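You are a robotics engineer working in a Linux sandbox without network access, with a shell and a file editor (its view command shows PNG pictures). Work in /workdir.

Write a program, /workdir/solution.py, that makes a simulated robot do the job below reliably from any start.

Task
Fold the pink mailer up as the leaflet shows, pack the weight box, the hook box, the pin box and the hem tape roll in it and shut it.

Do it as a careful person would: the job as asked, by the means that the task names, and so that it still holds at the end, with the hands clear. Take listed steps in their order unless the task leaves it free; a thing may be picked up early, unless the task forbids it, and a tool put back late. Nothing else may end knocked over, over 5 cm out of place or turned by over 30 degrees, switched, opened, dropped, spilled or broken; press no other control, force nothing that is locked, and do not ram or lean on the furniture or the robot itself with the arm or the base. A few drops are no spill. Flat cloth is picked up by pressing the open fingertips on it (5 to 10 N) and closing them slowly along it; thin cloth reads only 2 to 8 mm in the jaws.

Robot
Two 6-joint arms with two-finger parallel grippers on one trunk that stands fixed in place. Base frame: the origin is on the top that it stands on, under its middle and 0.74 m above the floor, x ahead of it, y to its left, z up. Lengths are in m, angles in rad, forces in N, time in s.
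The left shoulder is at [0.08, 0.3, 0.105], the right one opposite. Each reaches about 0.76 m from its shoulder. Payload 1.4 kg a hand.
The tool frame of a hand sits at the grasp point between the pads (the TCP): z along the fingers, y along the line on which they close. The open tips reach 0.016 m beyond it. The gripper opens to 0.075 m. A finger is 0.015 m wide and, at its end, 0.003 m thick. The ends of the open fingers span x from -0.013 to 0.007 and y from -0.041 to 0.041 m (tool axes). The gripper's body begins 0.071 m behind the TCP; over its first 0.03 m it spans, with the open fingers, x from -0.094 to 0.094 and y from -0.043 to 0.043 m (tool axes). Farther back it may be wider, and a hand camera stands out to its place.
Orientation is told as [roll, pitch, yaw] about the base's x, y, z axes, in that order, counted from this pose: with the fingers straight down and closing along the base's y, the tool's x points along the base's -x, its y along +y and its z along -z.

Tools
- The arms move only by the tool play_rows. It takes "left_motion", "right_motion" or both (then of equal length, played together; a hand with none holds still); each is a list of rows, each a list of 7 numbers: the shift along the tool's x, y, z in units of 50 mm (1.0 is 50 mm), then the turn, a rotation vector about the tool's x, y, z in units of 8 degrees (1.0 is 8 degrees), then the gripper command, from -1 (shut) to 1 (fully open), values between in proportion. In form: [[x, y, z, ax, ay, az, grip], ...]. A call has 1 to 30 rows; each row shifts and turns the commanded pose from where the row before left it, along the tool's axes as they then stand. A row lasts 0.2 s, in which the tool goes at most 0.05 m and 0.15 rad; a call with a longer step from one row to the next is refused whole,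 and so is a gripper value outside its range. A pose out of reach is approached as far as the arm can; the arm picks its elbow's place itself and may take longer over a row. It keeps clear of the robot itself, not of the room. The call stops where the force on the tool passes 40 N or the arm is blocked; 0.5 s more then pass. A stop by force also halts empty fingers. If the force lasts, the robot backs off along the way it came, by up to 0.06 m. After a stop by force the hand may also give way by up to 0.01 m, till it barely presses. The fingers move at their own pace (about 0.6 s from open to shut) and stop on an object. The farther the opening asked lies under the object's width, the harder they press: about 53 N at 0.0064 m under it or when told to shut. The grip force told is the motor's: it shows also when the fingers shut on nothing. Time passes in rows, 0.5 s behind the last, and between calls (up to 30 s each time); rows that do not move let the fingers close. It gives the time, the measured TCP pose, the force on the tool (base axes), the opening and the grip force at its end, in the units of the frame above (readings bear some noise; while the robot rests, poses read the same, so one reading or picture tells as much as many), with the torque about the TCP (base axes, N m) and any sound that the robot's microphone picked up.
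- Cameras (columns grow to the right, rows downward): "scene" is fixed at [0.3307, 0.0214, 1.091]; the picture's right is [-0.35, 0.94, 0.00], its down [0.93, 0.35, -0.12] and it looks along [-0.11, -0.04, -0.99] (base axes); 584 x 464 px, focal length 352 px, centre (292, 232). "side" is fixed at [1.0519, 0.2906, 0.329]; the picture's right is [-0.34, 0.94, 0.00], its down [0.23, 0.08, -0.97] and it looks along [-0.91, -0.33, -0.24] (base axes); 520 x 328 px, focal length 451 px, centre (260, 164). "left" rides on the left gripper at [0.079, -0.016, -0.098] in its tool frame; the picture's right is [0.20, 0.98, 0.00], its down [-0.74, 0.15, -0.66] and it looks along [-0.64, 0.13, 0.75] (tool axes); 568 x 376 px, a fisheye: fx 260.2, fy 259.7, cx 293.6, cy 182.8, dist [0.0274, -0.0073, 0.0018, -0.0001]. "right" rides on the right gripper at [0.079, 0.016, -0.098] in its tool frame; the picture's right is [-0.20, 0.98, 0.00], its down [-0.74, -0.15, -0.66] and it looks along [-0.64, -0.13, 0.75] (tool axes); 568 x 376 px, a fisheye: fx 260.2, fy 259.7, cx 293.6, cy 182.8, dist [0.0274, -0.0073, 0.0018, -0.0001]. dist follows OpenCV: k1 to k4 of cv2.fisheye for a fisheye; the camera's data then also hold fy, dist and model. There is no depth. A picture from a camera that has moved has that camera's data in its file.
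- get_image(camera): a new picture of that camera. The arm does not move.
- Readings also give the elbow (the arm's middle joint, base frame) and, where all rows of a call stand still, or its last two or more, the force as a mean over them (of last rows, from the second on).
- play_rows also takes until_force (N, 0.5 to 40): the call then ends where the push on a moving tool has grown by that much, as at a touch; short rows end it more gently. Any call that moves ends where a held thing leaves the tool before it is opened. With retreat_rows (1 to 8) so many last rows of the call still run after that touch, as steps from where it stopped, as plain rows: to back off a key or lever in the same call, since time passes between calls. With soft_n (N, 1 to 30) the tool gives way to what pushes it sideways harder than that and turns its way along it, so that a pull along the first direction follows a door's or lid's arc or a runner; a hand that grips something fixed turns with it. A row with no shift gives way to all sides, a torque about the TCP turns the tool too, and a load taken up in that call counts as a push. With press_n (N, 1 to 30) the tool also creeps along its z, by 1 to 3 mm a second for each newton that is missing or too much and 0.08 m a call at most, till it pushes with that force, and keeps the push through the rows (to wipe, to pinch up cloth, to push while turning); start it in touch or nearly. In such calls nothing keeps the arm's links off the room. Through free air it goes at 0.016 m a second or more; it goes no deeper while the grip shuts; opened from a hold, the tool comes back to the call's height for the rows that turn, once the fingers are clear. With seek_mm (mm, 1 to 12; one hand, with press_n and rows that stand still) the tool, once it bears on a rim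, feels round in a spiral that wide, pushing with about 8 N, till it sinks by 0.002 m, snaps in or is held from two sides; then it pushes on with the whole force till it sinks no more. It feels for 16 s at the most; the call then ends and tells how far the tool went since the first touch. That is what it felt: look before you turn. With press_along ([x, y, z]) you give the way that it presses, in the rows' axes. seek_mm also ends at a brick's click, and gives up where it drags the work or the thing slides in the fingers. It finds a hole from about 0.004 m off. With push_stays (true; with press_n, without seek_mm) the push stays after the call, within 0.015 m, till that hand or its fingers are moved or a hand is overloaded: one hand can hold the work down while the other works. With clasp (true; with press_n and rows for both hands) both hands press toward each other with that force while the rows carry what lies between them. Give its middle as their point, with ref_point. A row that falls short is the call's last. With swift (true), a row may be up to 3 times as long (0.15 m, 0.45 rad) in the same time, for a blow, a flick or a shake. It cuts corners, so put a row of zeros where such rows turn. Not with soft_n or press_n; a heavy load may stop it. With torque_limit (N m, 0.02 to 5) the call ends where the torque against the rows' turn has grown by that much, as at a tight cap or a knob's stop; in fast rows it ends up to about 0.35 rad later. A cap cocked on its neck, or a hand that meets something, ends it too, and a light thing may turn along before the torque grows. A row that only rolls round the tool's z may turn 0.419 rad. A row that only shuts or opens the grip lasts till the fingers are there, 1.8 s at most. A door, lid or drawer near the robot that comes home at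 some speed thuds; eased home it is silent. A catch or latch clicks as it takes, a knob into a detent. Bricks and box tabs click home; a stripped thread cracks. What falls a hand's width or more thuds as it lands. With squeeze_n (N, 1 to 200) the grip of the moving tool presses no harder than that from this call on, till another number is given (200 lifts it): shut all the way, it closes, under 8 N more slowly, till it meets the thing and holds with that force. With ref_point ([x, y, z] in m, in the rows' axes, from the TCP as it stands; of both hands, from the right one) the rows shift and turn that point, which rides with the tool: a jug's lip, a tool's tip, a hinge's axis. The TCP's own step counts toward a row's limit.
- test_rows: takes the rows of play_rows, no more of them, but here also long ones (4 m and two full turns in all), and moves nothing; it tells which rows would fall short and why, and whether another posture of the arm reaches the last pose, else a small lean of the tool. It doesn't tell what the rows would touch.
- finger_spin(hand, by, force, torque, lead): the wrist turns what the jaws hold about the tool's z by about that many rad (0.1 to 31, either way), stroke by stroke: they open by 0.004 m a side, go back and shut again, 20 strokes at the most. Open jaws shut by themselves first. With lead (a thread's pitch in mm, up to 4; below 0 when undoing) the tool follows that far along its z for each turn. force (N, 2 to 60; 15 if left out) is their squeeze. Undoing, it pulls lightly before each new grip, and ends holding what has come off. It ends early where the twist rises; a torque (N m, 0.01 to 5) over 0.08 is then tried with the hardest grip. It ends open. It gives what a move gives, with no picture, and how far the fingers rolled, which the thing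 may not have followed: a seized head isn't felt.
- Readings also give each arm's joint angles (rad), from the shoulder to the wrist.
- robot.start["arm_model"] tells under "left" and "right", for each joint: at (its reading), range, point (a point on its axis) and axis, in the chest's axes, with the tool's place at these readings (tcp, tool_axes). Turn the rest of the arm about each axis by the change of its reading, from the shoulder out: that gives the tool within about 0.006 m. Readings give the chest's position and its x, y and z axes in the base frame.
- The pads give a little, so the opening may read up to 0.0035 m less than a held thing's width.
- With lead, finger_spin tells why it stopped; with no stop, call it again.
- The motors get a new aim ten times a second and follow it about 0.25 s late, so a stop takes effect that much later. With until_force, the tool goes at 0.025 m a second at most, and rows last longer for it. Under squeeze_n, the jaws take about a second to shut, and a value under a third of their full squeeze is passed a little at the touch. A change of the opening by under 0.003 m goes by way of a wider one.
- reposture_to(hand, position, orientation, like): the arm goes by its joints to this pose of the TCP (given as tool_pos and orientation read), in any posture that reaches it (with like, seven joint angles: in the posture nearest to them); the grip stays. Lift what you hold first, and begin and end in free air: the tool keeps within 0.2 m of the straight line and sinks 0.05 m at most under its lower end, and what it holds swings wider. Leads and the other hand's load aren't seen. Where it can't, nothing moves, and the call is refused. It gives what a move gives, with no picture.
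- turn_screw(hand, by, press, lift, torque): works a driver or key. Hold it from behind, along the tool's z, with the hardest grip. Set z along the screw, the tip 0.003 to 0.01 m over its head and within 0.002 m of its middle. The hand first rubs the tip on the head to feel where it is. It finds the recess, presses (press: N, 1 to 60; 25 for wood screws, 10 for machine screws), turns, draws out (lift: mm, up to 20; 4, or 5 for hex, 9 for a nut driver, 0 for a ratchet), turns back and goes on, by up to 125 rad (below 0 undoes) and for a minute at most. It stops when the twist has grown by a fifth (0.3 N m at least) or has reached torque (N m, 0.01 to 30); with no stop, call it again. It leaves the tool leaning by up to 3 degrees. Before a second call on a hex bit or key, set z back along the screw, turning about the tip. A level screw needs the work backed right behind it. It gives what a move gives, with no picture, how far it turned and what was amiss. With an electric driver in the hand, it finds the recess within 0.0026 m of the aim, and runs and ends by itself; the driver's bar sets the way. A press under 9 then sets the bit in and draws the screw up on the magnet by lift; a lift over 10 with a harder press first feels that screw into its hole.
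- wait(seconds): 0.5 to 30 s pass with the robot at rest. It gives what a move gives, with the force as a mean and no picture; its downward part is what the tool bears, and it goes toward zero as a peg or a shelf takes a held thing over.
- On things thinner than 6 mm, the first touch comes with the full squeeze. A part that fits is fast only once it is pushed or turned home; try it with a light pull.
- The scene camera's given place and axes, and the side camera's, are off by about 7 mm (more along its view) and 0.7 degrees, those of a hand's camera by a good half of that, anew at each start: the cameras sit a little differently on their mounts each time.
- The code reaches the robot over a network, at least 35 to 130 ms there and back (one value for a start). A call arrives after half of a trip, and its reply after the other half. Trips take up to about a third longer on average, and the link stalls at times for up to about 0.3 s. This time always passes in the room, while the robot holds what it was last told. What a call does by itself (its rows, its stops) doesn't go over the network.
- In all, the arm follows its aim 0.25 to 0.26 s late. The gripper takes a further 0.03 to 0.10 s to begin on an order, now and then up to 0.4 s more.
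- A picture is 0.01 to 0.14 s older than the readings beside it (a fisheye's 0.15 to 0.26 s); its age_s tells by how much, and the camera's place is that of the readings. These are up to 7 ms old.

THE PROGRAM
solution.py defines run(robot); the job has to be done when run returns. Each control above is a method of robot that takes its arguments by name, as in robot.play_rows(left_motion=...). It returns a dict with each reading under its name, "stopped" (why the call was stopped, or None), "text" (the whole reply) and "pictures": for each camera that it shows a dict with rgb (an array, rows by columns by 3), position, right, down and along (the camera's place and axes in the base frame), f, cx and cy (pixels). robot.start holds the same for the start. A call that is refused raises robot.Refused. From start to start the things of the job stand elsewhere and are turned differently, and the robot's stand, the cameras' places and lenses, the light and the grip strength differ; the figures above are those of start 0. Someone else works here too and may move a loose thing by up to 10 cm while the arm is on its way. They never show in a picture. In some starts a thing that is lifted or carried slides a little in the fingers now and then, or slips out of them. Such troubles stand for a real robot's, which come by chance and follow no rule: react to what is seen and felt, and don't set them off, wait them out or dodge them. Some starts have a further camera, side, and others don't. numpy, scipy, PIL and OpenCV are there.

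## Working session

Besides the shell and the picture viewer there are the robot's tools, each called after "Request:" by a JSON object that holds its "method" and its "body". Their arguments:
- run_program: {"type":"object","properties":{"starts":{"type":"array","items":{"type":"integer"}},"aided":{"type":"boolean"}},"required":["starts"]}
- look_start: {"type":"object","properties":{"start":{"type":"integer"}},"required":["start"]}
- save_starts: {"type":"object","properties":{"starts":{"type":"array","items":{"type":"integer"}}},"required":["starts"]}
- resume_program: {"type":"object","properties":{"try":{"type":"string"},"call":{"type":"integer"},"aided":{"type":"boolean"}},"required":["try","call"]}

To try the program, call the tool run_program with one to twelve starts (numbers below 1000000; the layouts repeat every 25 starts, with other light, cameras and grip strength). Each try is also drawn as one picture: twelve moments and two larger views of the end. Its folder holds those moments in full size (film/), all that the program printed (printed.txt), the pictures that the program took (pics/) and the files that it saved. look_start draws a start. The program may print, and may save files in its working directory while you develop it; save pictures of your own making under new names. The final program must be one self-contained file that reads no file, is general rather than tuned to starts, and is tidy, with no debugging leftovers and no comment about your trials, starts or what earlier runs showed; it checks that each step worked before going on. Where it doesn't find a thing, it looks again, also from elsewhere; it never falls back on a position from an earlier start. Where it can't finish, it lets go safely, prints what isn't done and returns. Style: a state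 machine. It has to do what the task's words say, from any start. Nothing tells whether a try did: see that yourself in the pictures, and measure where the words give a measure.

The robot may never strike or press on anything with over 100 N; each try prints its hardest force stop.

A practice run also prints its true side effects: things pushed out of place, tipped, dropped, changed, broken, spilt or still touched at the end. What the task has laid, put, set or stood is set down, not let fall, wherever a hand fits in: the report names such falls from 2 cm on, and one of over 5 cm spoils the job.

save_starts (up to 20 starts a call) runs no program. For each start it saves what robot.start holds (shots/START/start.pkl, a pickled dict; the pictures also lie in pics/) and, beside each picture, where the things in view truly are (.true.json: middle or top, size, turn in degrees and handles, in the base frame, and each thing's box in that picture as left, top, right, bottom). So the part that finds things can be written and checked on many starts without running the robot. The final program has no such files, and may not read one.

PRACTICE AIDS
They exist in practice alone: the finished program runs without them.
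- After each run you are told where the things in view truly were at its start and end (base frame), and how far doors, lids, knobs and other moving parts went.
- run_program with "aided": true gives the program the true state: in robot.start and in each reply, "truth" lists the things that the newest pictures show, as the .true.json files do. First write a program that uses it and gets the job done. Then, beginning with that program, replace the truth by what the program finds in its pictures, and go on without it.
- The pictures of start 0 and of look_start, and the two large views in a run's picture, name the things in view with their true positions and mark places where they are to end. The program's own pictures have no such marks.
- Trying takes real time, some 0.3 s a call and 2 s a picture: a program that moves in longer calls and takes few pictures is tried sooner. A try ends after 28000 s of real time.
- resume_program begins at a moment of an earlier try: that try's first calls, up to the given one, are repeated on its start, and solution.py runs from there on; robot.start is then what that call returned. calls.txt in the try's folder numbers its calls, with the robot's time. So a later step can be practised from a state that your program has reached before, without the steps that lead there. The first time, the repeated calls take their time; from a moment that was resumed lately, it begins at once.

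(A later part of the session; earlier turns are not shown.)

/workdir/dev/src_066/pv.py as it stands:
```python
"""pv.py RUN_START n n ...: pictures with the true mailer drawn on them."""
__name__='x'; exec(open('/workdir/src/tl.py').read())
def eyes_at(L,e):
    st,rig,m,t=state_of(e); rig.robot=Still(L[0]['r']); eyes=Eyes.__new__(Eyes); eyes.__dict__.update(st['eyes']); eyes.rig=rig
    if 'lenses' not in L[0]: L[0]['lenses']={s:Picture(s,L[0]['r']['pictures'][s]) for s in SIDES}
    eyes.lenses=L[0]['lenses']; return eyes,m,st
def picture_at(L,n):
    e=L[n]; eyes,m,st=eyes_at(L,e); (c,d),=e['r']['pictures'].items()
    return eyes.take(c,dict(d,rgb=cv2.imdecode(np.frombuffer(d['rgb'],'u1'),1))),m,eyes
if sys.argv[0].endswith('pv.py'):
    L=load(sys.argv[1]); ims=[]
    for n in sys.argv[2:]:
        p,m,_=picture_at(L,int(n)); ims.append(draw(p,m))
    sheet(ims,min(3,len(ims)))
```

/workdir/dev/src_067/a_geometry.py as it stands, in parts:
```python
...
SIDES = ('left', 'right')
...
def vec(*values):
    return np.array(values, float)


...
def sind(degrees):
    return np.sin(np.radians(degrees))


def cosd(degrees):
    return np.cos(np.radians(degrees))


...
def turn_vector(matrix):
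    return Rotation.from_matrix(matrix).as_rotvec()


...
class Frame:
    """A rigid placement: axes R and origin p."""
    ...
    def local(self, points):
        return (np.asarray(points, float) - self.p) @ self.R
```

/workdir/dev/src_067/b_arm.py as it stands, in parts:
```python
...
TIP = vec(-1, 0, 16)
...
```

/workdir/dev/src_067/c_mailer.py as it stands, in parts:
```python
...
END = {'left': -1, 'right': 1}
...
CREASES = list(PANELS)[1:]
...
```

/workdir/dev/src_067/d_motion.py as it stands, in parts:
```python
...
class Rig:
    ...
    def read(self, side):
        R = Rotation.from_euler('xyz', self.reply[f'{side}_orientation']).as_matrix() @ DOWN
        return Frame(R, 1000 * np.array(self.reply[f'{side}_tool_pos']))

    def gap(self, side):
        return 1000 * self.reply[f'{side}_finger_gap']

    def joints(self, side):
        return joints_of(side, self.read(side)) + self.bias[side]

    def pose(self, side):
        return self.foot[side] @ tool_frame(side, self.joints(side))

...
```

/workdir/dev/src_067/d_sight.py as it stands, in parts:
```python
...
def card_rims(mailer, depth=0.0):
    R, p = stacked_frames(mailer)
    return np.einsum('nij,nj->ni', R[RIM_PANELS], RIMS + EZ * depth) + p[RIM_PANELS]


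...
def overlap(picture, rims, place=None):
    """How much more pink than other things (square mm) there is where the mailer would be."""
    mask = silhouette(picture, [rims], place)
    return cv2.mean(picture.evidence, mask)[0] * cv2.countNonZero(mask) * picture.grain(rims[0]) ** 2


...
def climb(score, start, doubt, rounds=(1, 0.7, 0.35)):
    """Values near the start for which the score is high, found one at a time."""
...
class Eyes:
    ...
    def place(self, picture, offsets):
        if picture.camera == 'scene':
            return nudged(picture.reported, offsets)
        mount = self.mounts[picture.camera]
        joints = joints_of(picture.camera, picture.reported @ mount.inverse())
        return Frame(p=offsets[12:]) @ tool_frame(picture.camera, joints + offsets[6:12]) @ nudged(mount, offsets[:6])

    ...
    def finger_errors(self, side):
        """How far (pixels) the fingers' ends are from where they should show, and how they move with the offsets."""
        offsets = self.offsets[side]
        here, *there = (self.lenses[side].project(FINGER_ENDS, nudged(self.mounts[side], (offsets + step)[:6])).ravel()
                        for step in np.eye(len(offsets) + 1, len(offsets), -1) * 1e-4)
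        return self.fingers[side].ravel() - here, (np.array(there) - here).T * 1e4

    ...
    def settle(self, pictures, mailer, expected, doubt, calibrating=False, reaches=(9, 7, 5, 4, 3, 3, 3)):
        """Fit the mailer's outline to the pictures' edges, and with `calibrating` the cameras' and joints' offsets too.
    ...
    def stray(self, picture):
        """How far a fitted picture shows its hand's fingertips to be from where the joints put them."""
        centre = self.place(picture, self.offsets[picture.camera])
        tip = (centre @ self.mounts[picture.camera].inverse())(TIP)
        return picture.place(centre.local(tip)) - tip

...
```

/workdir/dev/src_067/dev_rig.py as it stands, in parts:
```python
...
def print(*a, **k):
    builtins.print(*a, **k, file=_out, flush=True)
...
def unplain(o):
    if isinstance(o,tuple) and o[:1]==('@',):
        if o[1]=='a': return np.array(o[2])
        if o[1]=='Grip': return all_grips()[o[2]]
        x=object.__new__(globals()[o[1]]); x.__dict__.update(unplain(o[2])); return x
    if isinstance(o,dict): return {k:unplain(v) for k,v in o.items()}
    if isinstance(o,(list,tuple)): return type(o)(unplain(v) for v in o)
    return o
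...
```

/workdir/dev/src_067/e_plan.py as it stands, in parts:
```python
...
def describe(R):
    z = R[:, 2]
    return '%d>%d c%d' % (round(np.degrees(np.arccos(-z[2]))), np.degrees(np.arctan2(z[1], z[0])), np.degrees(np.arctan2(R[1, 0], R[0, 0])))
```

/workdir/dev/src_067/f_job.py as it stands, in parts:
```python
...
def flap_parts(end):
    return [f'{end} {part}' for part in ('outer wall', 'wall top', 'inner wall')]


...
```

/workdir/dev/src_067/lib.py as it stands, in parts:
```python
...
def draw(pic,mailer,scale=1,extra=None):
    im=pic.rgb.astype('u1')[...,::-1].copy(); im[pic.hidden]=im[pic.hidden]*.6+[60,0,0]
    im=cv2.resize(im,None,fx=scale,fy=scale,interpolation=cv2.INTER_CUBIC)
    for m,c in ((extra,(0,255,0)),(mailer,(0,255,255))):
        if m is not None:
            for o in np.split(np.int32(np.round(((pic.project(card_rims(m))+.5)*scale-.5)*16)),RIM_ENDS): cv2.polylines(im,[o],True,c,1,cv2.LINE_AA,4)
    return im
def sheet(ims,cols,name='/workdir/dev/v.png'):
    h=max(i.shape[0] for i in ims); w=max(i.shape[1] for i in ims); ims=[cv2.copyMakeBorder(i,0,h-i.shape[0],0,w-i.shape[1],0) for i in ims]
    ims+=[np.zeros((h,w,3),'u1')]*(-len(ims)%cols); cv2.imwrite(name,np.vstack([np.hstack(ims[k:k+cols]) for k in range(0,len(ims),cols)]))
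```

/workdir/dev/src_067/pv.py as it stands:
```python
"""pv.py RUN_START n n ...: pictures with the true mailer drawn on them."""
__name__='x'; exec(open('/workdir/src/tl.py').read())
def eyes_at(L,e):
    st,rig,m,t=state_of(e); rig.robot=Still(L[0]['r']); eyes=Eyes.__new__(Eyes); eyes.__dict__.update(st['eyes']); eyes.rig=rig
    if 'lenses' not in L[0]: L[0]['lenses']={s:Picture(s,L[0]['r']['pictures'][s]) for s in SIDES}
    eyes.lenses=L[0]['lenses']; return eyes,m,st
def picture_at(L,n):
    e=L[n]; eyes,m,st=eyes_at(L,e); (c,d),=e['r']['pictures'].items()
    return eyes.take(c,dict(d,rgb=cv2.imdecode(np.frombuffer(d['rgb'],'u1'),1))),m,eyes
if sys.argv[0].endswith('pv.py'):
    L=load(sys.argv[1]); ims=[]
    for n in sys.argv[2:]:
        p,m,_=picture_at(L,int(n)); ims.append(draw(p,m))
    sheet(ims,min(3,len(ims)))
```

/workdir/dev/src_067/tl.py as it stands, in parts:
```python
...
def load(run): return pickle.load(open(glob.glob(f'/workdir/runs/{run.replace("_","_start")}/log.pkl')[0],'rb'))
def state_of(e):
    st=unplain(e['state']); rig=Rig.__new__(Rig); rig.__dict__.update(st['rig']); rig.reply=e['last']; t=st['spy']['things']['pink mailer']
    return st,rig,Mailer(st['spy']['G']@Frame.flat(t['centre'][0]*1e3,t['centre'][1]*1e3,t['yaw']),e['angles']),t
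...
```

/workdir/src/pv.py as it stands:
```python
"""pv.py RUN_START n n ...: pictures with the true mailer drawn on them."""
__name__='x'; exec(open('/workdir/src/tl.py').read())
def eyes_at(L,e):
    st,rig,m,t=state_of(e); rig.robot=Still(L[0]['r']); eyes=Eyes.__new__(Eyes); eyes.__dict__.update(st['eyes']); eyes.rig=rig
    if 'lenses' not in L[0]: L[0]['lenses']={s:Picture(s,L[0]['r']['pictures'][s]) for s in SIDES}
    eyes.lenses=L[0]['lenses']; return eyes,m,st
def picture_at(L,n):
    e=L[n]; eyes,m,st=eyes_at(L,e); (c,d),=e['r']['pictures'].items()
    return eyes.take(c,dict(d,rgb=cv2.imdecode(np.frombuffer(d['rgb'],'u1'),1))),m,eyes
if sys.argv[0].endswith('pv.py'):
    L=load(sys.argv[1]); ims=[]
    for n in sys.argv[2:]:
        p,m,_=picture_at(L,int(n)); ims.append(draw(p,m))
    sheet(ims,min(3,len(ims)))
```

```bash
cd /workdir/src; cat > /tmp/f1.py <<'E'
__name__='x'; exec(open('/workdir/src/tl.py').read())
# f1.py run side a b
run,s,a,b=sys.argv[1],sys.argv[2],int(sys.argv[3]),int(sys.argv[4]); s='left' if s=='l' else 'right'
L=load(run)
for x in L:
    if a<=x['n']<=b and x['name']=='play_rows' and f'{s}_motion' in x['kw']:
        _,rig,m,t=state_of(x); A=x['angles']; o,w,i=[A[n] for n in flap_parts(s)]
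        foot=98+65.5*cosd(o)+7*cosd(o+w)+66.7*cosd(o+w+i); z=1.5+65.5*sind(o)+7*sind(o+w)+66.7*sind(o+w+i)
        R=m.frame.R.T@rig.pose(s).R
        print(x['n'],f"{o:.0f} {w:.0f} {i:.0f} tab {foot:.1f} {z:.1f} bw {A['back wall']:.0f} fw {A['front wall']:.0f} e {A[s+' front ear']:.0f} {A[s+' back ear']:.0f} t{t['tilt']:.0f} tip",(m.frame.local(rig.pose(s)(TIP))*[END[s],1,1]).round().astype(int),'g%.1f/%.0f'%(rig.gap(s),rig.told[s].gap),'F',(m.frame.R.T@rig.load(s)*[END[s],1,1]).round().astype(int),describe(R),x['r'].get('heard',''))
E
export OMP_NUM_THREADS=1; python3 /tmp/f1.py 067_36 l 213 254; echo; python3 /tmp/f1.py 067_36 r 255 320; echo;  python3 /tmp/f1.py 067_26 l 204 245; echo; python3 /tmp/f1.py 067_26 r 246 330
```

```text
214 0 -0 -0 tab 237.2 2.2 bw 60 fw 86 e 86 77 t0 tip [398 113 189] g0.0/0 F [ 0 -1  2] 40>30 c-175 
223 0 -0 -0 tab 237.2 2.2 bw 61 fw 86 e 86 77 t0 tip [308 -51 190] g0.0/0 F [ 0 -1  2] 40>60 c-145 
232 0 -0 -0 tab 237.2 2.2 bw 88 fw 86 e 86 77 t0 tip [257   8  80] g0.0/0 F [-1  2 -1] 58>29 c-69 
235 0 -0 -0 tab 237.2 2.2 bw 88 fw 86 e 86 77 t10 tip [258  10  79] g0.0/0 F [-2  2 -2] 58>28 c-69 
236 0 -0 -0 tab 237.2 2.2 bw 88 fw 86 e 86 77 t10 tip [261   9  27] g0.0/0 F [ 0  1 -1] 58>28 c-69 
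237 0 -0 -0 tab 237.2 2.2 bw 88 fw 86 e 86 77 t10 tip [220   9  21] g0.0/0 F [-1  1 -1] 58>28 c-69 
238 8 5 4 tab 233.4 32.3 bw 77 fw 86 e 86 77 t7 tip [218  13  22] g0.0/0 F [-2  1  0] 58>27 c-70 
239 32 9 8 tab 203.2 90.4 bw 76 fw 86 e 86 77 t6 tip [189  19  76] g0.0/0 F [-3  1  0] 58>26 c-71 
240 65 6 6 tab 143.4 132.3 bw 73 fw 86 e 86 80 t3 tip [146  22  91] g20.2/20 F [-3  1 -2] 58>25 c-72 
241 78 5 4 tab 115.8 139.2 bw 70 fw 86 e 88 85 t1 tip [134  32  69] g58.0/58 F [-4  1 -3] 58>23 c-75 
242 91 9 6 tab 76.9 138.0 bw 70 fw 86 e 103 93 t0 tip [112  31  61] g61.7/61 F [-5  2 -2] 60>20 c-76 
243 90 69 9 tab 25.7 82.9 bw 70 fw 86 e 90 90 t0 tip [96 31 62] g58.4/59 F [-2  0 -3] 40>34 c-85 
244 90 98 28 tab 36.8 26.7 bw 88 fw 86 e 90 90 t0 tip [86 28 41] g47.0/47 F [ 1  0 -5] 25>57 c-94 
245 90 99 50 tab 56.2 8.9 bw 88 fw 86 e 90 90 t0 tip [87 27 23] g40.3/40 F [ 1  1 -6] 23>68 c-95 
246 90 99 61 tab 68.0 3.3 bw 88 fw 86 e 90 90 t0 tip [91 19 10] g37.4/38 F [ 1  0 -1] 24>72 c-95 
247 90 71 109 tab 91.5 2.5 bw 87 fw 86 e 90 90 t0 tip [97 18 12] g9.2/6 F [-1 -1  1] 25>82 c-92 
248 90 72 108 tab 91.5 2.5 bw 87 fw 86 e 90 90 t0 tip [98 19 12] g8.8/0 F [0 0 1] 25>84 c-90 
249 90 72 108 tab 91.6 2.4 bw 87 fw 86 e 90 90 t0 tip [97 19 12] g8.8/0 F [0 0 1] 25>84 c-91 
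250 90 76 103 tab 90.3 2.1 bw 87 fw 86 e 90 90 t0 tip [96 19 13] g23.7/24 F [0 0 0] 25>83 c-91 
251 90 81 98 tab 90.3 1.4 bw 87 fw 86 e 90 90 t0 tip [96 15 69] g5.7/5 F [ -1   3 -18] 24>83 c-92 click, click
252 90 81 98 tab 90.3 1.4 bw 87 fw 86 e 90 90 t0 tip [98  5 92] g5.7/5 F [ 0 -1  3] 24>83 c-92 

256 0 0 0 tab 237.2 2.2 bw 87 fw 86 e 95 80 t0 tip [91  5 74] g40.1/40 F [ 0 -2  6] 23>91 c-88 
260 0 0 0 tab 237.2 2.2 bw 87 fw 86 e 95 80 t0 tip [188 227 187] g40.1/40 F [-1  0 -1] 40>175 c20 
274 0 0 0 tab 237.2 2.4 bw 87 fw 86 e 95 80 t0 tip [256  13  78] g0.0/0 F [-2  2 -1] 58>150 c-110 
277 0 0 0 tab 237.2 2.4 bw 87 fw 86 e 95 80 t10 tip [256  19  77] g0.0/0 F [-1  1 -1] 58>152 c-108 
278 0 0 0 tab 237.2 2.4 bw 87 fw 86 e 95 80 t10 tip [259  19  26] g0.0/0 F [0 1 0] 58>152 c-108 
279 0 0 0 tab 237.2 2.8 bw 87 fw 86 e 95 80 t10 tip [220  18  21] g0.0/0 F [-2  1 -1] 58>152 c-109 
280 9 5 5 tab 232.4 35.8 bw 87 fw 86 e 95 80 t0 tip [217  14  22] g0.0/0 F [-2  1 -1] 58>151 c-109 
281 33 10 8 tab 199.9 93.9 bw 87 fw 86 e 95 80 t0 tip [187  14  76] g0.0/0 F [-3  0 -1] 58>151 c-110 
282 65 7 6 tab 140.5 133.1 bw 87 fw 86 e 95 86 t0 tip [143  14  91] g19.7/20 F [-3  1 -2] 58>151 c-110 
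283 81 5 4 tab 107.8 139.9 bw 87 fw 86 e 95 88 t0 tip [128  13  70] g57.5/58 F [-4  2 -3] 59>151 c-110 
284 90 21 11 tab 59.1 129.8 bw 87 fw 86 e 95 91 t0 tip [104  11  63] g61.5/61 F [-7  3 -5] 61>150 c-112 
285 90 77 10 tab 25.0 72.9 bw 87 fw 86 e 95 90 t0 tip [79  6 60] g58.2/59 F [-1  0 -3] 40>137 c-104 
286 90 98 32 tab 39.9 23.4 bw 87 fw 86 e 92 90 t0 tip [78  3 36] g47.0/47 F [ 0  2 -6] 34>103 c-96 
287 90 98 51 tab 56.9 9.1 bw 87 fw 86 e 91 90 t0 tip [80  2 18] g40.5/40 F [ 1  1 -4] 33>96 c-92 
288 89 98 56 tab 61.7 6.6 bw 87 fw 86 e 90 90 t0 tip [81  2  6] g37.8/38 F [ 0  2 -5] 33>95 c-91 
289 90 70 110 tab 91.5 2.7 bw 87 fw 86 e 90 90 t0 tip [94  1  9] g8.6/6 F [-1  3 -4] 34>90 c-90 
290 90 70 110 tab 91.5 2.6 bw 87 fw 86 e 90 90 t0 tip [95  2  9] g8.6/0 F [0 0 0] 34>90 c-90 
291 90 71 110 tab 91.5 2.6 bw 87 fw 86 e 90 90 t0 tip [96  2  9] g8.6/0 F [0 0 0] 34>90 c-90 
292 90 70 109 tab 89.8 2.8 bw 87 fw 86 e 90 90 t0 tip [93  2 10] g23.5/24 F [0 0 0] 34>91 c-90 
293 90 70 109 tab 89.8 2.8 bw 87 fw 86 e 90 90 t0 tip [92  0 71] g5.3/5 F [ -1   4 -18] 34>91 c-90 
294 90 70 109 tab 89.7 2.8 bw 87 fw 86 e 90 90 t0 tip [ 94 -16  88] g5.3/5 F [ 0 -2  4] 34>90 c-90 
295 90 70 109 tab 89.6 2.8 bw 87 fw 86 e 90 90 t0 tip [84  9 11] g37.2/38 F [ 0  1 -2] 35>92 c-92 
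296 90 70 110 tab 91.5 2.7 bw 87 fw 86 e 90 90 t0 tip [93  8 10] g8.6/6 F [-2  2 -4] 35>89 c-91 
297 90 71 109 tab 91.5 2.6 bw 87 fw 86 e 90 90 t0 tip [96  8 10] g9.2/0 F [ 0  1 -2] 35>89 c-90 
298 90 72 108 tab 91.5 2.5 bw 87 fw 86 e 90 90 t0 tip [95  8 10] g9.2/0 F [ 0  1 -2] 35>89 c-90 
299 90 75 105 tab 90.3 2.2 bw 87 fw 86 e 90 90 t0 tip [94  8 10] g24.1/24 F [ 0  1 -2] 35>89 c-90 
300 90 81 99 tab 90.3 1.5 bw 87 fw 86 e 90 90 t0 tip [92  6 70] g4.4/5 F [  0   4 -18] 35>89 c-90 click, click
301 90 81 99 tab 90.3 1.5 bw 87 fw 86 e 90 90 t0 tip [ 92 -11  88] g4.4/5 F [ 0 -2  4] 35>89 c-91 
305 90 81 99 tab 90.3 1.5 bw 87 fw 86 e 90 90 t0 tip [346 -69 188] g4.4/5 F [ 0 -2  4] 40>119 c-35 
314 90 81 99 tab 90.3 1.5 bw 87 fw 86 e 90 90 t0 tip [258 120 188] g4.4/5 F [ 1 -2  3] 40>149 c-5 

205 0 -0 0 tab 237.2 2.0 bw 58 fw 86 e 88 83 t0 tip [337 204 187] g0.0/0 F [ 0 -1  1] 40>15 c170 
222 0 -0 0 tab 237.2 2.0 bw 87 fw 86 e 88 83 t2 tip [253  14  79] g0.0/0 F [-1  1  0] 58>28 c-70 
225 0 -0 0 tab 237.2 2.0 bw 87 fw 85 e 88 83 t11 tip [256   4  73] g0.0/0 F [0 0 1] 58>29 c-68 
226 0 -0 0 tab 237.2 2.0 bw 87 fw 85 e 88 83 t10 tip [261   4  26] g0.0/0 F [0 0 0] 58>29 c-68 
227 0 -0 0 tab 237.2 1.7 bw 87 fw 85 e 88 83 t10 tip [220   4  19] g0.0/0 F [-1  1 -1] 59>28 c-69 
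228 6 4 3 tab 235.0 25.0 bw 83 fw 85 e 88 83 t12 tip [220  -3  21] g0.0/0 F [-1  1 -1] 58>30 c-68 
229 28 10 9 tab 207.6 84.6 bw 81 fw 85 e 88 83 t10 tip [190  15  72] g0.0/0 F [-1  0  0] 58>25 c-72 
230 59 6 5 tab 158.0 126.4 bw 80 fw 85 e 88 83 t10 tip [150  27  88] g19.6/20 F [-2  1 -1] 58>22 c-75 
231 68 5 4 tab 140.5 133.7 bw 77 fw 85 e 88 83 t7 tip [142  57  66] g58.0/58 F [-3  1 -2] 58>16 c-82 
232 90 4 3 tab 88.4 140.1 bw 77 fw 85 e 90 90 t3 tip [112  51  58] g60.9/61 F [-3  0 -2] 60>15 c-81 
233 91 69 8 tab 25.5 83.4 bw 77 fw 85 e 93 97 t0 tip [103  50  58] g58.7/59 F [-5  2 -6] 46>43 c-81 
234 90 96 60 tab 64.2 5.3 bw 77 fw 85 e 90 90 t0 tip [105  47  44] g47.7/47 F [-1  0 -6] 36>67 c-93 
235 88 90 55 tab 52.6 14.1 bw 77 fw 85 e 89 89 t0 tip [100  46  47] g38.9/40 F [-1  1 -9] 40>80 c-83 
236 89 98 62 tab 67.6 4.1 bw 87 fw 85 e 90 90 t0 tip [90 21 11] g40.0/40 F [ 0  0 -3] 32>75 c-97 
237 89 97 62 tab 67.2 4.4 bw 87 fw 85 e 90 90 t0 tip [86 20  4] g37.2/38 F [ 0  2 -6] 33>77 c-97 
238 90 76 104 tab 91.6 2.0 bw 87 fw 85 e 90 90 t0 tip [95 19  6] g9.5/6 F [-1  2 -3] 34>85 c-93 
239 90 76 104 tab 91.6 2.0 bw 87 fw 85 e 90 90 t0 tip [96 20  5] g9.2/0 F [ 0  0 -1] 34>85 c-93 
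240 90 76 104 tab 91.4 2.0 bw 87 fw 85 e 90 90 t0 tip [95 20  5] g9.2/0 F [ 0  0 -1] 34>85 c-93 
241 90 79 100 tab 90.3 1.7 bw 87 fw 85 e 90 90 t0 tip [96 19  5] g24.4/24 F [ 0  0 -1] 34>85 c-93 
242 90 90 89 tab 90.3 0.2 bw 87 fw 85 e 90 90 t0 tip [98 13 67] g4.6/5 F [ -1   4 -17] 33>85 c-95 click, click
243 90 90 89 tab 90.3 0.3 bw 87 fw 85 e 90 90 t0 tip [99 -3 84] g4.6/5 F [ 0 -1  4] 32>86 c-95 

247 0 0 0 tab 237.2 2.2 bw 87 fw 85 e 78 79 t0 tip [102  -6  68] g40.0/40 F [ 0 -1  4] 33>91 c-87 
251 0 0 0 tab 237.2 2.2 bw 87 fw 86 e 78 79 t0 tip [161 163 189] g40.0/40 F [0 0 1] 39>173 c19 
260 0 0 0 tab 237.2 2.2 bw 87 fw 86 e 78 79 t0 tip [164 166 188] g40.0/40 F [1 0 2] 39>175 c20 
266 0 0 -0 tab 237.2 2.2 bw 87 fw 86 e 78 79 t0 tip [254  13  77] g0.0/0 F [0 1 1] 58>152 c-109 
269 0 0 -0 tab 237.2 2.2 bw 87 fw 86 e 78 79 t8 tip [257  14  75] g0.0/0 F [1 1 1] 58>152 c-108 
270 1 0 -0 tab 237.2 3.0 bw 87 fw 86 e 78 79 t8 tip [261  14  25] g0.0/0 F [1 1 1] 58>152 c-108 
271 1 0 -0 tab 237.2 3.0 bw 87 fw 86 e 78 79 t8 tip [220  12  16] g0.0/0 F [1 1 2] 58>152 c-108 
272 9 5 5 tab 232.6 35.0 bw 87 fw 86 e 78 79 t1 tip [219  13  18] g0.0/0 F [0 0 2] 58>152 c-108 
273 33 10 9 tab 199.9 93.8 bw 87 fw 86 e 78 80 t1 tip [187   9  71] g0.0/0 F [ 0 -1  1] 58>151 c-110 
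274 67 7 6 tab 138.5 133.9 bw 87 fw 86 e 86 87 t1 tip [142   9  87] g19.7/20 F [0 1 1] 58>152 c-109 
275 83 5 4 tab 104.1 140.2 bw 87 fw 86 e 89 89 t1 tip [127   8  64] g58.0/58 F [0 0 0] 58>151 c-109 
276 90 14 8 tab 69.6 135.1 bw 87 fw 86 e 91 90 t1 tip [112   3  58] g61.7/61 F [-6  2 -2] 59>150 c-111 
277 90 87 11 tab 24.6 57.4 bw 87 fw 86 e 90 90 t1 tip [75  6 51] g58.5/59 F [ 0  0 -1] 46>126 c-110 
278 90 99 33 tab 41.4 21.1 bw 87 fw 86 e 90 90 t1 tip [78  2 34] g46.2/47 F [ 1 -1 -3] 35>102 c-95 
279 90 99 52 tab 58.1 7.9 bw 87 fw 86 e 90 90 t1 tip [80  0 15] g40.0/40 F [ 0  1 -4] 34>95 c-91 
280 90 99 55 tab 61.8 6.0 bw 87 fw 86 e 90 90 t1 tip [81 -2  6] g37.2/38 F [ 0  3 -7] 33>93 c-90 
281 90 70 110 tab 91.5 2.7 bw 87 fw 86 e 90 90 t1 tip [93 -1  8] g8.8/6 F [-1  3 -4] 34>89 c-90 
282 90 70 110 tab 91.5 2.6 bw 87 fw 86 e 90 90 t1 tip [95 -1  8] g8.8/0 F [ 0  1 -3] 34>88 c-89 
283 90 70 110 tab 91.4 2.6 bw 87 fw 86 e 90 90 t1 tip [95 -1  8] g8.8/0 F [ 0  1 -3] 34>89 c-89 
284 90 70 109 tab 90.0 2.8 bw 87 fw 86 e 90 90 t1 tip [92 -1  8] g23.9/24 F [ 0  1 -3] 34>89 c-89 
285 90 70 109 tab 89.9 2.8 bw 87 fw 86 e 90 90 t1 tip [89 -4 70] g5.9/5 F [  0   3 -17] 34>88 c-89 
286 90 69 109 tab 89.8 2.8 bw 87 fw 86 e 90 90 t1 tip [ 89 -21  87] g5.9/5 F [ 0 -2  3] 34>88 c-90 
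287 88 70 83 tab 62.1 10.9 bw 87 fw 86 e 89 89 t1 tip [82  0 11] g37.7/38 F [-1  2 -2] 35>91 c-92 
288 90 70 110 tab 91.5 2.6 bw 87 fw 86 e 90 90 t1 tip [94  0  9] g8.8/6 F [-2  1 -2] 35>88 c-91 
289 90 70 110 tab 91.5 2.6 bw 87 fw 86 e 90 90 t1 tip [95  0  9] g8.8/0 F [ 0  0 -2] 35>88 c-91 
290 90 70 110 tab 91.4 2.6 bw 87 fw 86 e 90 90 t1 tip [95  0  9] g8.8/0 F [ 0  1 -2] 35>88 c-91 
291 90 70 109 tab 89.7 2.8 bw 87 fw 86 e 90 90 t1 tip [94  1  9] g23.9/24 F [ 0  1 -2] 35>88 c-91 
292 90 70 109 tab 89.7 2.8 bw 87 fw 86 e 90 90 t1 tip [90 -3 71] g5.6/5 F [  0   4 -18] 35>88 c-90 
293 90 70 109 tab 89.6 2.8 bw 87 fw 86 e 90 90 t1 tip [ 89 -19  86] g5.6/5 F [ 0 -1  3] 34>88 c-90 
294 90 70 109 tab 89.6 2.8 bw 87 fw 86 e 90 90 t1 tip [ 80 -40  72] g37.2/38 F [0 0 1] 36>92 c-92 
299 90 70 109 tab 89.3 2.8 bw 87 fw 86 e 90 90 t0 tip [181 -41 106] g58.2/58 F [ 2 -1  3] 62>138 c-120 
302 90 70 108 tab 89.2 2.8 bw 87 fw 86 e 90 90 t0 tip [119   3  60] g58.2/58 F [1 1 0] 62>140 c-119 
303 90 70 108 tab 89.1 2.8 bw 87 fw 86 e 90 90 t0 tip [88  3 53] g61.2/61 F [1 0 1] 63>140 c-120 
304 90 70 108 tab 89.0 2.8 bw 87 fw 86 e 90 90 t0 tip [73  2 41] g59.4/59 F [ 1 -2  3] 43>125 c-109 
305 90 70 108 tab 88.9 2.8 bw 87 fw 86 e 90 90 t0 tip [ 74 -16  17] g46.5/47 F [0 0 1] 30>102 c-94 
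306 90 70 108 tab 88.9 2.8 bw 87 fw 86 e 90 90 t0 tip [ 77 -14   6] g39.9/40 F [ 0  2 -3] 30>95 c-90 
307 90 70 108 tab 88.9 2.8 bw 87 fw 86 e 90 90 t0 tip [ 77 -12   5] g38.4/38 F [  0   6 -10] 31>94 c-90 
308 90 69 111 tab 91.6 2.8 bw 87 fw 86 e 90 90 t0 tip [92 -1  8] g8.8/6 F [-2  3 -5] 34>89 c-90 
309 90 70 110 tab 91.5 2.7 bw 87 fw 86 e 90 90 t0 tip [92 -2  8] g9.0/0 F [ 0  1 -2] 34>88 c-89 
310 90 70 110 tab 91.4 2.7 bw 87 fw 86 e 90 90 t0 tip [92 -2  8] g9.0/0 F [ 0  1 -2] 34>88 c-89 
311 90 70 109 tab 89.9 2.8 bw 87 fw 86 e 90 90 t0 tip [88 -1  8] g23.9/24 F [ 0  1 -3] 34>88 c-89 
312 90 70 109 tab 89.8 2.8 bw 87 fw 86 e 90 90 t1 tip [88 -4 71] g6.0/5 F [  0   4 -18] 34>88 c-88 
313 90 70 109 tab 89.8 2.8 bw 87 fw 86 e 90 90 t1 tip [ 88 -20  87] g5.9/5 F [ 0 -1  3] 33>88 c-89 
314 88 70 84 tab 62.3 10.8 bw 87 fw 86 e 89 89 t1 tip [80  4 11] g37.2/38 F [ 0  1 -1] 35>92 c-91 
315 90 70 110 tab 91.4 2.7 bw 87 fw 86 e 90 90 t1 tip [91  4  9] g8.7/6 F [-2  1 -2] 35>90 c-90 
316 90 71 110 tab 91.5 2.6 bw 87 fw 86 e 90 90 t1 tip [93  3  9] g8.7/0 F [ 0  1 -2] 35>89 c-90 
317 90 71 109 tab 91.5 2.6 bw 87 fw 86 e 90 90 t1 tip [93  3  9] g8.7/0 F [ 0  1 -2] 35>89 c-90 
318 90 70 108 tab 89.1 2.8 bw 87 fw 86 e 90 90 t1 tip [93  3  9] g23.7/24 F [ 0  1 -2] 35>89 c-90 
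319 90 70 108 tab 88.9 2.8 bw 87 fw 86 e 90 90 t1 tip [88  0 71] g5.5/5 F [  0   4 -18] 35>90 c-89 
320 90 70 108 tab 88.8 2.8 bw 87 fw 86 e 90 90 t1 tip [ 88 -15  87] g5.3/5 F [ 0 -2  3] 35>90 c-90 
321 90 70 108 tab 88.6 2.8 bw 87 fw 86 e 90 90 t1 tip [ 81 -39  71] g37.8/38 F [ 0 -1  1] 36>93 c-91 
327 90 70 108 tab 88.6 2.8 bw 87 fw 86 e 90 90 t0 tip [ 80 -37  67] g61.7/62 F [ 0 -1  2] 36>93 c-91 
328 90 70 108 tab 88.6 2.8 bw 87 fw 86 e 90 90 t0 tip [ 82 -65 108] g61.7/62 F [ 1 -2  3] 36>93 c-91 
```

```bash
cd /workdir/src; export OMP_NUM_THREADS=1; sed -n '/fold up the back wall/,$p' ../runs/067_start25/out.txt | cut -c1-260 | head -50; python3 tl.py 067_25 125 150 bw,lid,tf,fw lr
```

```text
fold up the back wall
   @ 2 96 151
   station 24 52 [195. -55.] 245 [25, 17]
   way 3
   legs 60.0 [('left', '32>-160 c-6', [-50.0, -57.0, 35.0], 11), ('right', '16>165 c1', [-50.0, -67.0, 36.0], 5)]
  [106 t=175]  [201, -141] 43.0 tilt 0 fw=102
  [115 t=187]  [221, -87] -172.0 tilt 0 fw=85
   press 12 12 12>-55 c51
   stroke right 28 0 0 0 2 2 2 2 1 1 1 1 0 0 0 60>78 c142 | 60>93 c142 | 60>93 c163 | 60>108 c-175 | 60>123 c-143 | 60>123 c-155 | 60>108 c-175 | 48>99 c158
  [140 t=224] OFF [ 4.4 -2.3] -0.2  [200, -56] -115.0 tilt 0 
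fold up the back wall
   @ 2 148 251
   station 26 88 [275. -35.] 200 [23, 42]
   way 145
   legs 0.0 [('right', '30>173 c2', [-50.0, -67.0, 36.0], 4)]
   press 27 27 24>-38 c-156
   stroke right 22 0 0 0 1 0 0 0 0 0 1 2 0 0 3 60>66 c94 | 60>66 c124 | 60>81 c147 | 60>96 c168 | 60>111 c-171 | 60>111 c-158 | 60>111 c-171 | 60>111 c172 | 60>111 c144
  [174 t=298] OFF [ 4.5 -2.1] -0.5  [279, -28] -158.0 tilt 0 
  [182 t=325] OFF [ 4.7 -1.5] 0.5  [279, -29] -158.0 tilt 7 fw=76
LEFT ['fold up the back wall']
  [182 t=325] END [279, -29] -158.0 tilt 7 fw=76 bw=-2 lid=-3 lfe=-8 rfe=-8
     [('weig', [-212, -227, 14], 0), ('hook', [-269, -142, 15], 0), ('pin ', [-278, -271, 14], 0), ('hem ', [-335, -185, 15], 0)]
  [189 t=332] OFF [ 3.8 -2.6] 0.1  [279, -29] -158.0 tilt 0 
125 199 -59 -116  fw=85 bw=-0 lid=-0? tf=-0? | l -371 -17 190 (2 -1 1) F 0 0 1 g40 | r -54 -72 32 (2 -2 1) F 0 -1 0 g3  
129 199 -59 -116  fw=85 bw=-0 lid=-0? tf=-0? | l -371 -17 191 (2 0 1) F 0 0 1 g40 | r -34 -73 80 (-1 -3 1) F 1 0 4 g40  
133 199 -59 -116  fw=85? bw=-0? lid=-0 tf=-0 | l -371 -18 191 (2 0 1) F 0 0 1 g40 | r 134 230 189 (0 -2 -1) F 1 -1 3 g40  
134 199 -59 -116  fw=85 bw=-0 lid=-0? tf=-0? | l 45 -15 28 (0 0 -1) F 0 1 1 g0 | r 134 230 189 (0 -2 -1) F 1 -1 3 g40  
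137 199 -59 -116  fw=85 bw=0 lid=-0? tf=-0? | l 46 -17 2 (1 2 -4) F 0 1 -13 g0 | r 134 230 190 (0 -2 -1) F 1 -1 3 g40  
138 199 -59 -116  fw=85 bw=0 lid=-0 tf=-0 | l 46 -17 2 (1 2 -4) F 0 1 -13 g0 | r 114 285 25 (0 -2 0) F 0 1 1 g0  
141 199 -59 -116  fw=85 bw=0 lid=-0 tf=-0? | l 46 -17 2 (1 2 -4) F 0 1 -13 g0 | r 66 147 83 (-13 -118 -44) F -86 -98 -81 g0  
142 199 -59 -116  fw=85 bw=0 lid=-0? tf=-0? | l 46 -17 2 (1 2 -4) F 0 1 -14 g0 | r 73 17 18 (-21 12 20) F 0 -1 -2 g0  
143 199 -59 -116  fw=85 bw=0 lid=-0? tf=-0? | l 46 -17 2 (1 2 -4) F 0 1 -14 g0 | r 74 16 18 (-22 13 20) F 0 -1 -2 g0  
144 199 -59 -116  fw=85 bw=0 lid=-0? tf=-0? | l 46 -16 2 (1 1 -4) F 0 1 -14 g0 | r 155 108 30 (0 2 0) F 2 1 2 g0  
145 199 -59 -116  fw=85 bw=0 lid=-0? tf=-0? | l 39 -27 63 (1 -1 4) F 0 -1 3 g0 | r 155 108 30 (0 2 0) F 2 1 2 g0  
149 199 -59 -116  fw=85? bw=0 lid=-0 tf=-0 | l -369 -19 187 (0 0 2) F 0 -1 2 g0 | r 160 108 32 (0 2 0) F 2 1 2 g0  
150 199 -59 -116  fw=85 bw=0 lid=-0? tf=-0? | l -369 -19 187 (0 0 2) F 0 -1 2 g0 | r -23 -70 78 (0 -1 -1) F -1 0 -3 g40  
```

```bash
cd /workdir/src; export OMP_NUM_THREADS=1; python3 pv.py 067_25 139 140 147; cat > /tmp/e1.py <<'E'
__name__='x'; exec(open('/workdir/src/tl.py').read())
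# per run: the entry for the back wall: edge distance of the lid corner
for run in sys.argv[1:]:
    L=load(run)
    for e in L:
        if e['name']=='wait' and e['kw']['seconds']==8 and e['state']['spy']['number']==2:
            st,rig,m,t=state_of(e); edge=st['job']['edge']
            print(run,e['n'],'bw',round(e['angles']['back wall']),m.frame.p[:2].round(),round(m.frame.yaw),'edge dist',[round(edge.local(m.frame(vec(*p,0)))[1]) for p in ((106,280),(74,254),(80,288),(0,129),(0,64))], 'edge',edge.p[:2].round(),round(edge.yaw))
E
python3 /tmp/e1.py 067_25 067_29 067_36 067_33 067_31 067_26 067_34 067_47
```

```text
067_25 143 bw 0 [199. -59.] -116 edge dist [-174, -138, -172, 4, 65] edge [ 206. -228.] 44
067_25 177 bw 0 [279. -33.] -159 edge dist [-126, -114, -143, -29, 30] edge [ 206. -228.] 44
067_29 117 bw 139 [215.  -9.] -116 edge dist [-147, -112, -146, 31, 92] edge [352. -87.] 44
067_36 123 bw 140 [196. -16.] -115 edge dist [-95, -85, -113, -3, 56] edge [311.  87.] 90
067_33 127 bw 131 [186. -98.] -116 edge dist [-135, -100, -134, 42, 104] edge [ 260. -257.] 45
067_31 108 bw 140 [199.  42.] -115 edge dist [-102, -67, -101, 76, 137] edge [ 283. -153.] 45
067_26 119 bw 135 [245.  18.] -129 edge dist [-137, -107, -142, 25, 90] edge [ 253. -191.] 45
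067_34 140 bw 130 [241. -21.] -134 edge dist [-161, -134, -168, -6, 59] edge [ 211. -223.] 44
067_47 135 bw 127 [165. -61.] -103 edge dist [-143, -103, -135, 42, 96] edge [350. -91.] 44
```

View /workdir/dev/v.png

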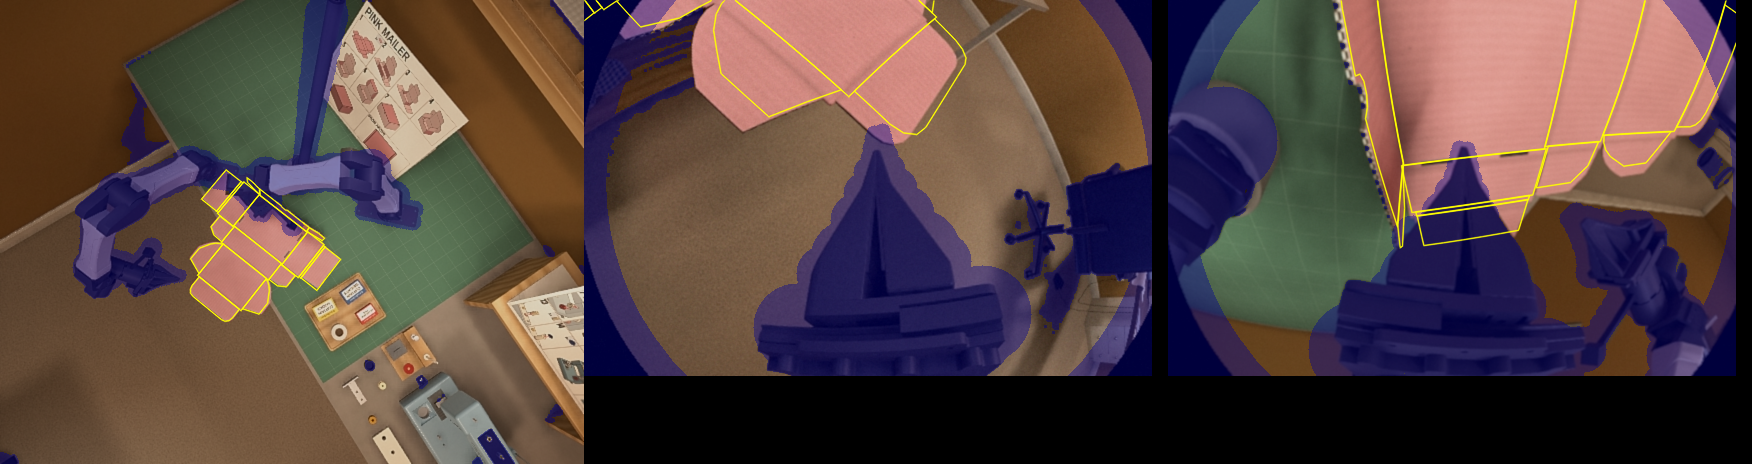

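```bash
cd /workdir/src; export OMP_NUM_THREADS=1; cat te.py lib.py; cat > /tmp/e2.py <<'E'
__name__='x'; exec(open('/workdir/src/pv.py').read())
# e2.py run n... : true stray of a hand picture (fit to the true mailer with a free wobble), and the stray that was used
L=load(sys.argv[1]); ims=[]
for n in map(int,sys.argv[2:]):
    p,m,eyes=picture_at(L,n); rims=card_rims(m); centre=p.place
    shift=climb(lambda s:overlap(p,rims,Frame(p=s)@centre),np.zeros(3),np.full(3,10.),(1,.6,.4,.2)); p.place=Frame(p=shift)@centre
    p.wobble=np.r_[[15.]*3,np.radians([2.]*3)]
    eyes.settle([p],m,m,np.zeros(3+len(CREASES)),reaches=(14,10,7,5,4,3))
    st=unplain(L[n+1]['state']); used=st['rig']['foot'][p.camera].p-eyes.offsets[p.camera][12:]
    R=m.frame.R.T; got=st['job']['mailer'].frame
    print(n,p.camera,'true stray',R@eyes.stray(p),'rot',np.degrees(R@turn_vector(p.place.R@centre.R.T)),'used',R@used,'mailer off',m.frame.local(got.p),eyes.note, 'q',np.degrees(eyes.rig.joints(p.camera)).round())
    ims.append(draw(p,m))
sheet(ims,min(3,len(ims)))
E
python3 /tmp/e2.py 067_25 140 174 136; grep gauge ../runs/067_start*/out.txt
```

```text
"""te.py RUN_START... : replay the looks with the real tracker."""
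exec(open('/workdir/src/pv.py').read())
def looks(run):
    L=load(run)
    for k in pickle.load(open(f'/workdir/runs/{run.replace("_","_start")}/looks.pkl','rb')):
        k=unplain(k); got=[picture_at(L,n) for n in range(k['n']-len(k['cameras'])+1,k['n']+1)]
        if not isinstance(k['expected'],list): k['expected']=[k['expected']]
        yield k,[g[0] for g in got],got[-1][2]
if sys.argv[0].endswith('te.py'):
    E=[]; C={}; H=[]; A=[]
    for run in sys.argv[1:]:
        for k,pics,eyes in looks(run):
            t=time.time(); m=eyes.track(pics,k['expected'],k['doubt']); T=k['truth']; d=T.frame.inverse()@m.frame; note=eyes.note; X=k['expected'][0]
            err={n:m.angles[n]-T.angles[n] for n in k['fresh']}; E.append([*d.p[:2],d.yaw,time.time()-t]); A.append(eyes.more); odd=''
            for n,e in err.items(): C.setdefault(SHORT[n],[]).append(e)
            T=Mailer(T.frame,{**X.angles,**{n:T.angles[n] for n in k['fresh']}})
            for p in pics[1:]:
                tip=eyes.rig.foot[p.camera](tool_frame(p.camera,eyes.rig.joints(p.camera))(TIP))-getattr(eyes.rig,'stray',{}).get(p.camera,0); got=m.frame.local(tip+eyes.stray(p)); p.wobble=np.r_[[6.]*3,np.radians([1.5]*3)]
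                if np.linalg.norm(tip-WATCH_POSE[p.camera](TIP))<15: continue
                eyes.settle([p],T,T,np.r_[0,0,0,[0 if n in k['fresh'] else 3 for n in CREASES]],reaches=(14,9,7,5,4,3,3))
                if eyes.note[0][0]>35 and eyes.note[0][1]<1.2:
                    ref=T.frame.local(tip+eyes.stray(p)); H.append([*(got-ref),*(m.frame.local(tip)-ref)])
                    if np.linalg.norm(got-ref)>6: odd+=f' {p.camera} {(got-ref).round()}'
            bad={SHORT[n]:(round(X.angles[n]),round(m.angles[n]),round(T.angles[n])) for n,e in err.items() if abs(e)>12}
            if bad or odd or np.linalg.norm(d.p)>5 or abs(d.yaw)>2: print(run,k['n'],'@%d'%k['number'],d.p[:2].round(),round(d.yaw,1),bad,[n for n,_ in note],A[-1],odd)
    E=np.array(E); print(len(E),'rms',np.sqrt((E**2).mean(0)),'max',np.abs(E).max(0)); print({n:round(float(np.sqrt(np.mean(np.square(e))))) for n,e in C.items()})
    print('tip rms corrected/not',np.sqrt((np.array(H)**2).mean(0)),'agreement',np.percentile(A,(0,5,25,50))*100)
import glob,pickle,time,json,sys
for f in sorted(glob.glob('/workdir/src/[a-z]_*.py')): exec(compile(open(f).read(),f,'exec'))
np.set_printoptions(precision=1,suppress=True,linewidth=200)
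class Still:
    Refused=Exception
    def __init__(s,start): s.start=start
def truth_of(n):
    return {t['name']:t for f in glob.glob(f'/workdir/shots/{n}/pics/*.true.json') for t in json.load(open(f))['things']}
def draw(pic,mailer,scale=1,extra=None):
    im=pic.rgb.astype('u1')[...,::-1].copy(); im[pic.hidden]=im[pic.hidden]*.6+[60,0,0]
    im=cv2.resize(im,None,fx=scale,fy=scale,interpolation=cv2.INTER_CUBIC)
    for m,c in ((extra,(0,255,0)),(mailer,(0,255,255))):
        if m is not None:
            for o in np.split(np.int32(np.round(((pic.project(card_rims(m))+.5)*scale-.5)*16)),RIM_ENDS): cv2.polylines(im,[o],True,c,1,cv2.LINE_AA,4)
    return im
def sheet(ims,cols,name='/workdir/dev/v.png'):
    h=max(i.shape[0] for i in ims); w=max(i.shape[1] for i in ims); ims=[cv2.copyMakeBorder(i,0,h-i.shape[0],0,w-i.shape[1],0) for i in ims]
    ims+=[np.zeros((h,w,3),'u1')]*(-len(ims)%cols); cv2.imwrite(name,np.vstack([np.hstack(ims[k:k+cols]) for k in range(0,len(ims),cols)]))
140 right true stray [-15.6   5.3   1.4] rot [-0.3  0.3 -0.7] used [-9.9  2.6  2.8] mailer off [ 4.4 -2.3  0. ] [(53, 0.37)] q [-26.  42.  96.  66. -57.  17.]
174 right true stray [-17.5   5.    3.1] rot [ 0.1 -0.   0.4] used [-9.   1.6  2.8] mailer off [ 4.5 -2.1  0. ] [(77, 0.43)] q [-54.  29. 126.  66. -48.  25.]
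136 left true stray [-9.8  1.4  0.4] rot [-1.1  0.6  0.4] used [-4.7 -0.3 -1.5] mailer off [ 1.7 -2.   0. ] [(53, 0.42)] q [-81.  26.  92.  51.  -5.  47.]
../runs/067_start25/out.txt:   gauge [-2. -1.] -1.2 edges 35 0.86 [-1, 0, 0, -1, -2, 2] [-2, -1, 3, 0, -2, 4]
../runs/067_start26/out.txt:   gauge [7.3 1.4] -0.6 edges 33 0.64 [0, 0, 0, -1, 1, 0] [-1, -1, 1, -2, 1, 1]
../runs/067_start29/out.txt:   gauge [ 2.2 -2.1] -0.7 edges 43 0.79 [0, 0, 1, -3, 2, -1] [-1, 1, 0, 1, -1, 2]
../runs/067_start31/out.txt:   gauge [1.3 1.8] -0.4 edges 24 0.83 [0, 1, 0, 0, 1, 3] [0, -1, 2, -1, 0, 0]
../runs/067_start33/out.txt:   gauge [11.8  2.8] 0.5 edges 34 0.97 [1, 0, 1, 0, -1, 0] [0, -1, 1, -3, 0, 2]
../runs/067_start34/out.txt:   gauge [-0.4  4.1] -0.6 edges 31 1.11 [0, 0, 1, 0, -1, -1] [0, 0, 1, 0, 1, 5]
../runs/067_start36/out.txt:   gauge [ 0.8 -2.5] -0.3 edges 28 0.77 [0, 0, 1, -1, -1, 0] [0, 1, 1, 0, 2, -1]
../runs/067_start47/out.txt:   gauge [-0.5 -5.3] -0.7 edges 31 0.89 [-1, -1, 1, -1, 0, -2] [-1, 1, 0, 1, 1, -3]
```

```bash
cd /workdir/src; export OMP_NUM_THREADS=1; cat > /tmp/e3.py <<'E'
__name__='x'; exec(open('/workdir/src/pv.py').read())
ims=[]
for run in sys.argv[1:]:
    L=load(run)
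    for side in SIDES:
        ns=[e['n'] for e in L if e['name']=='get_image' and e['kw']['camera']==side]
        p,m,eyes=picture_at(L,ns[2]); o=eyes.offsets[side]
        print(run,side,'mount',o[:3].round(1),np.degrees(o[3:6]).round(1),'foot',o[12:].round(1),'fingers',eyes.fingers[side].ravel().round(1),'err',eyes.finger_errors(side)[0].round(1))
        if run==sys.argv[1]:
            im=p.rgb.astype('u1')[...,::-1].copy(); im=cv2.resize(im,None,fx=2,fy=2)
            for u in eyes.fingers[side]: cv2.circle(im,tuple(int(2*v) for v in u),3,(0,255,255),-1)
            ims.append(im[150:520,200:1000])
sheet(ims,2)
E
python3 /tmp/e3.py 067_25 067_29 067_36 067_33 067_31 067_26 067_34 067_47
```

```text
Traceback (most recent call last):
  File "/tmp/e3.py", line 8, in <module>
    print(run,side,'mount',o[:3].round(1),np.degrees(o[3:6]).round(1),'foot',o[12:].round(1),'fingers',eyes.fingers[side].ravel().round(1),'err',eyes.finger_errors(side)[0].round(1))
                                                                                                       ~~~~~~~~~~~~^^^^^^
KeyError: 'left'
```

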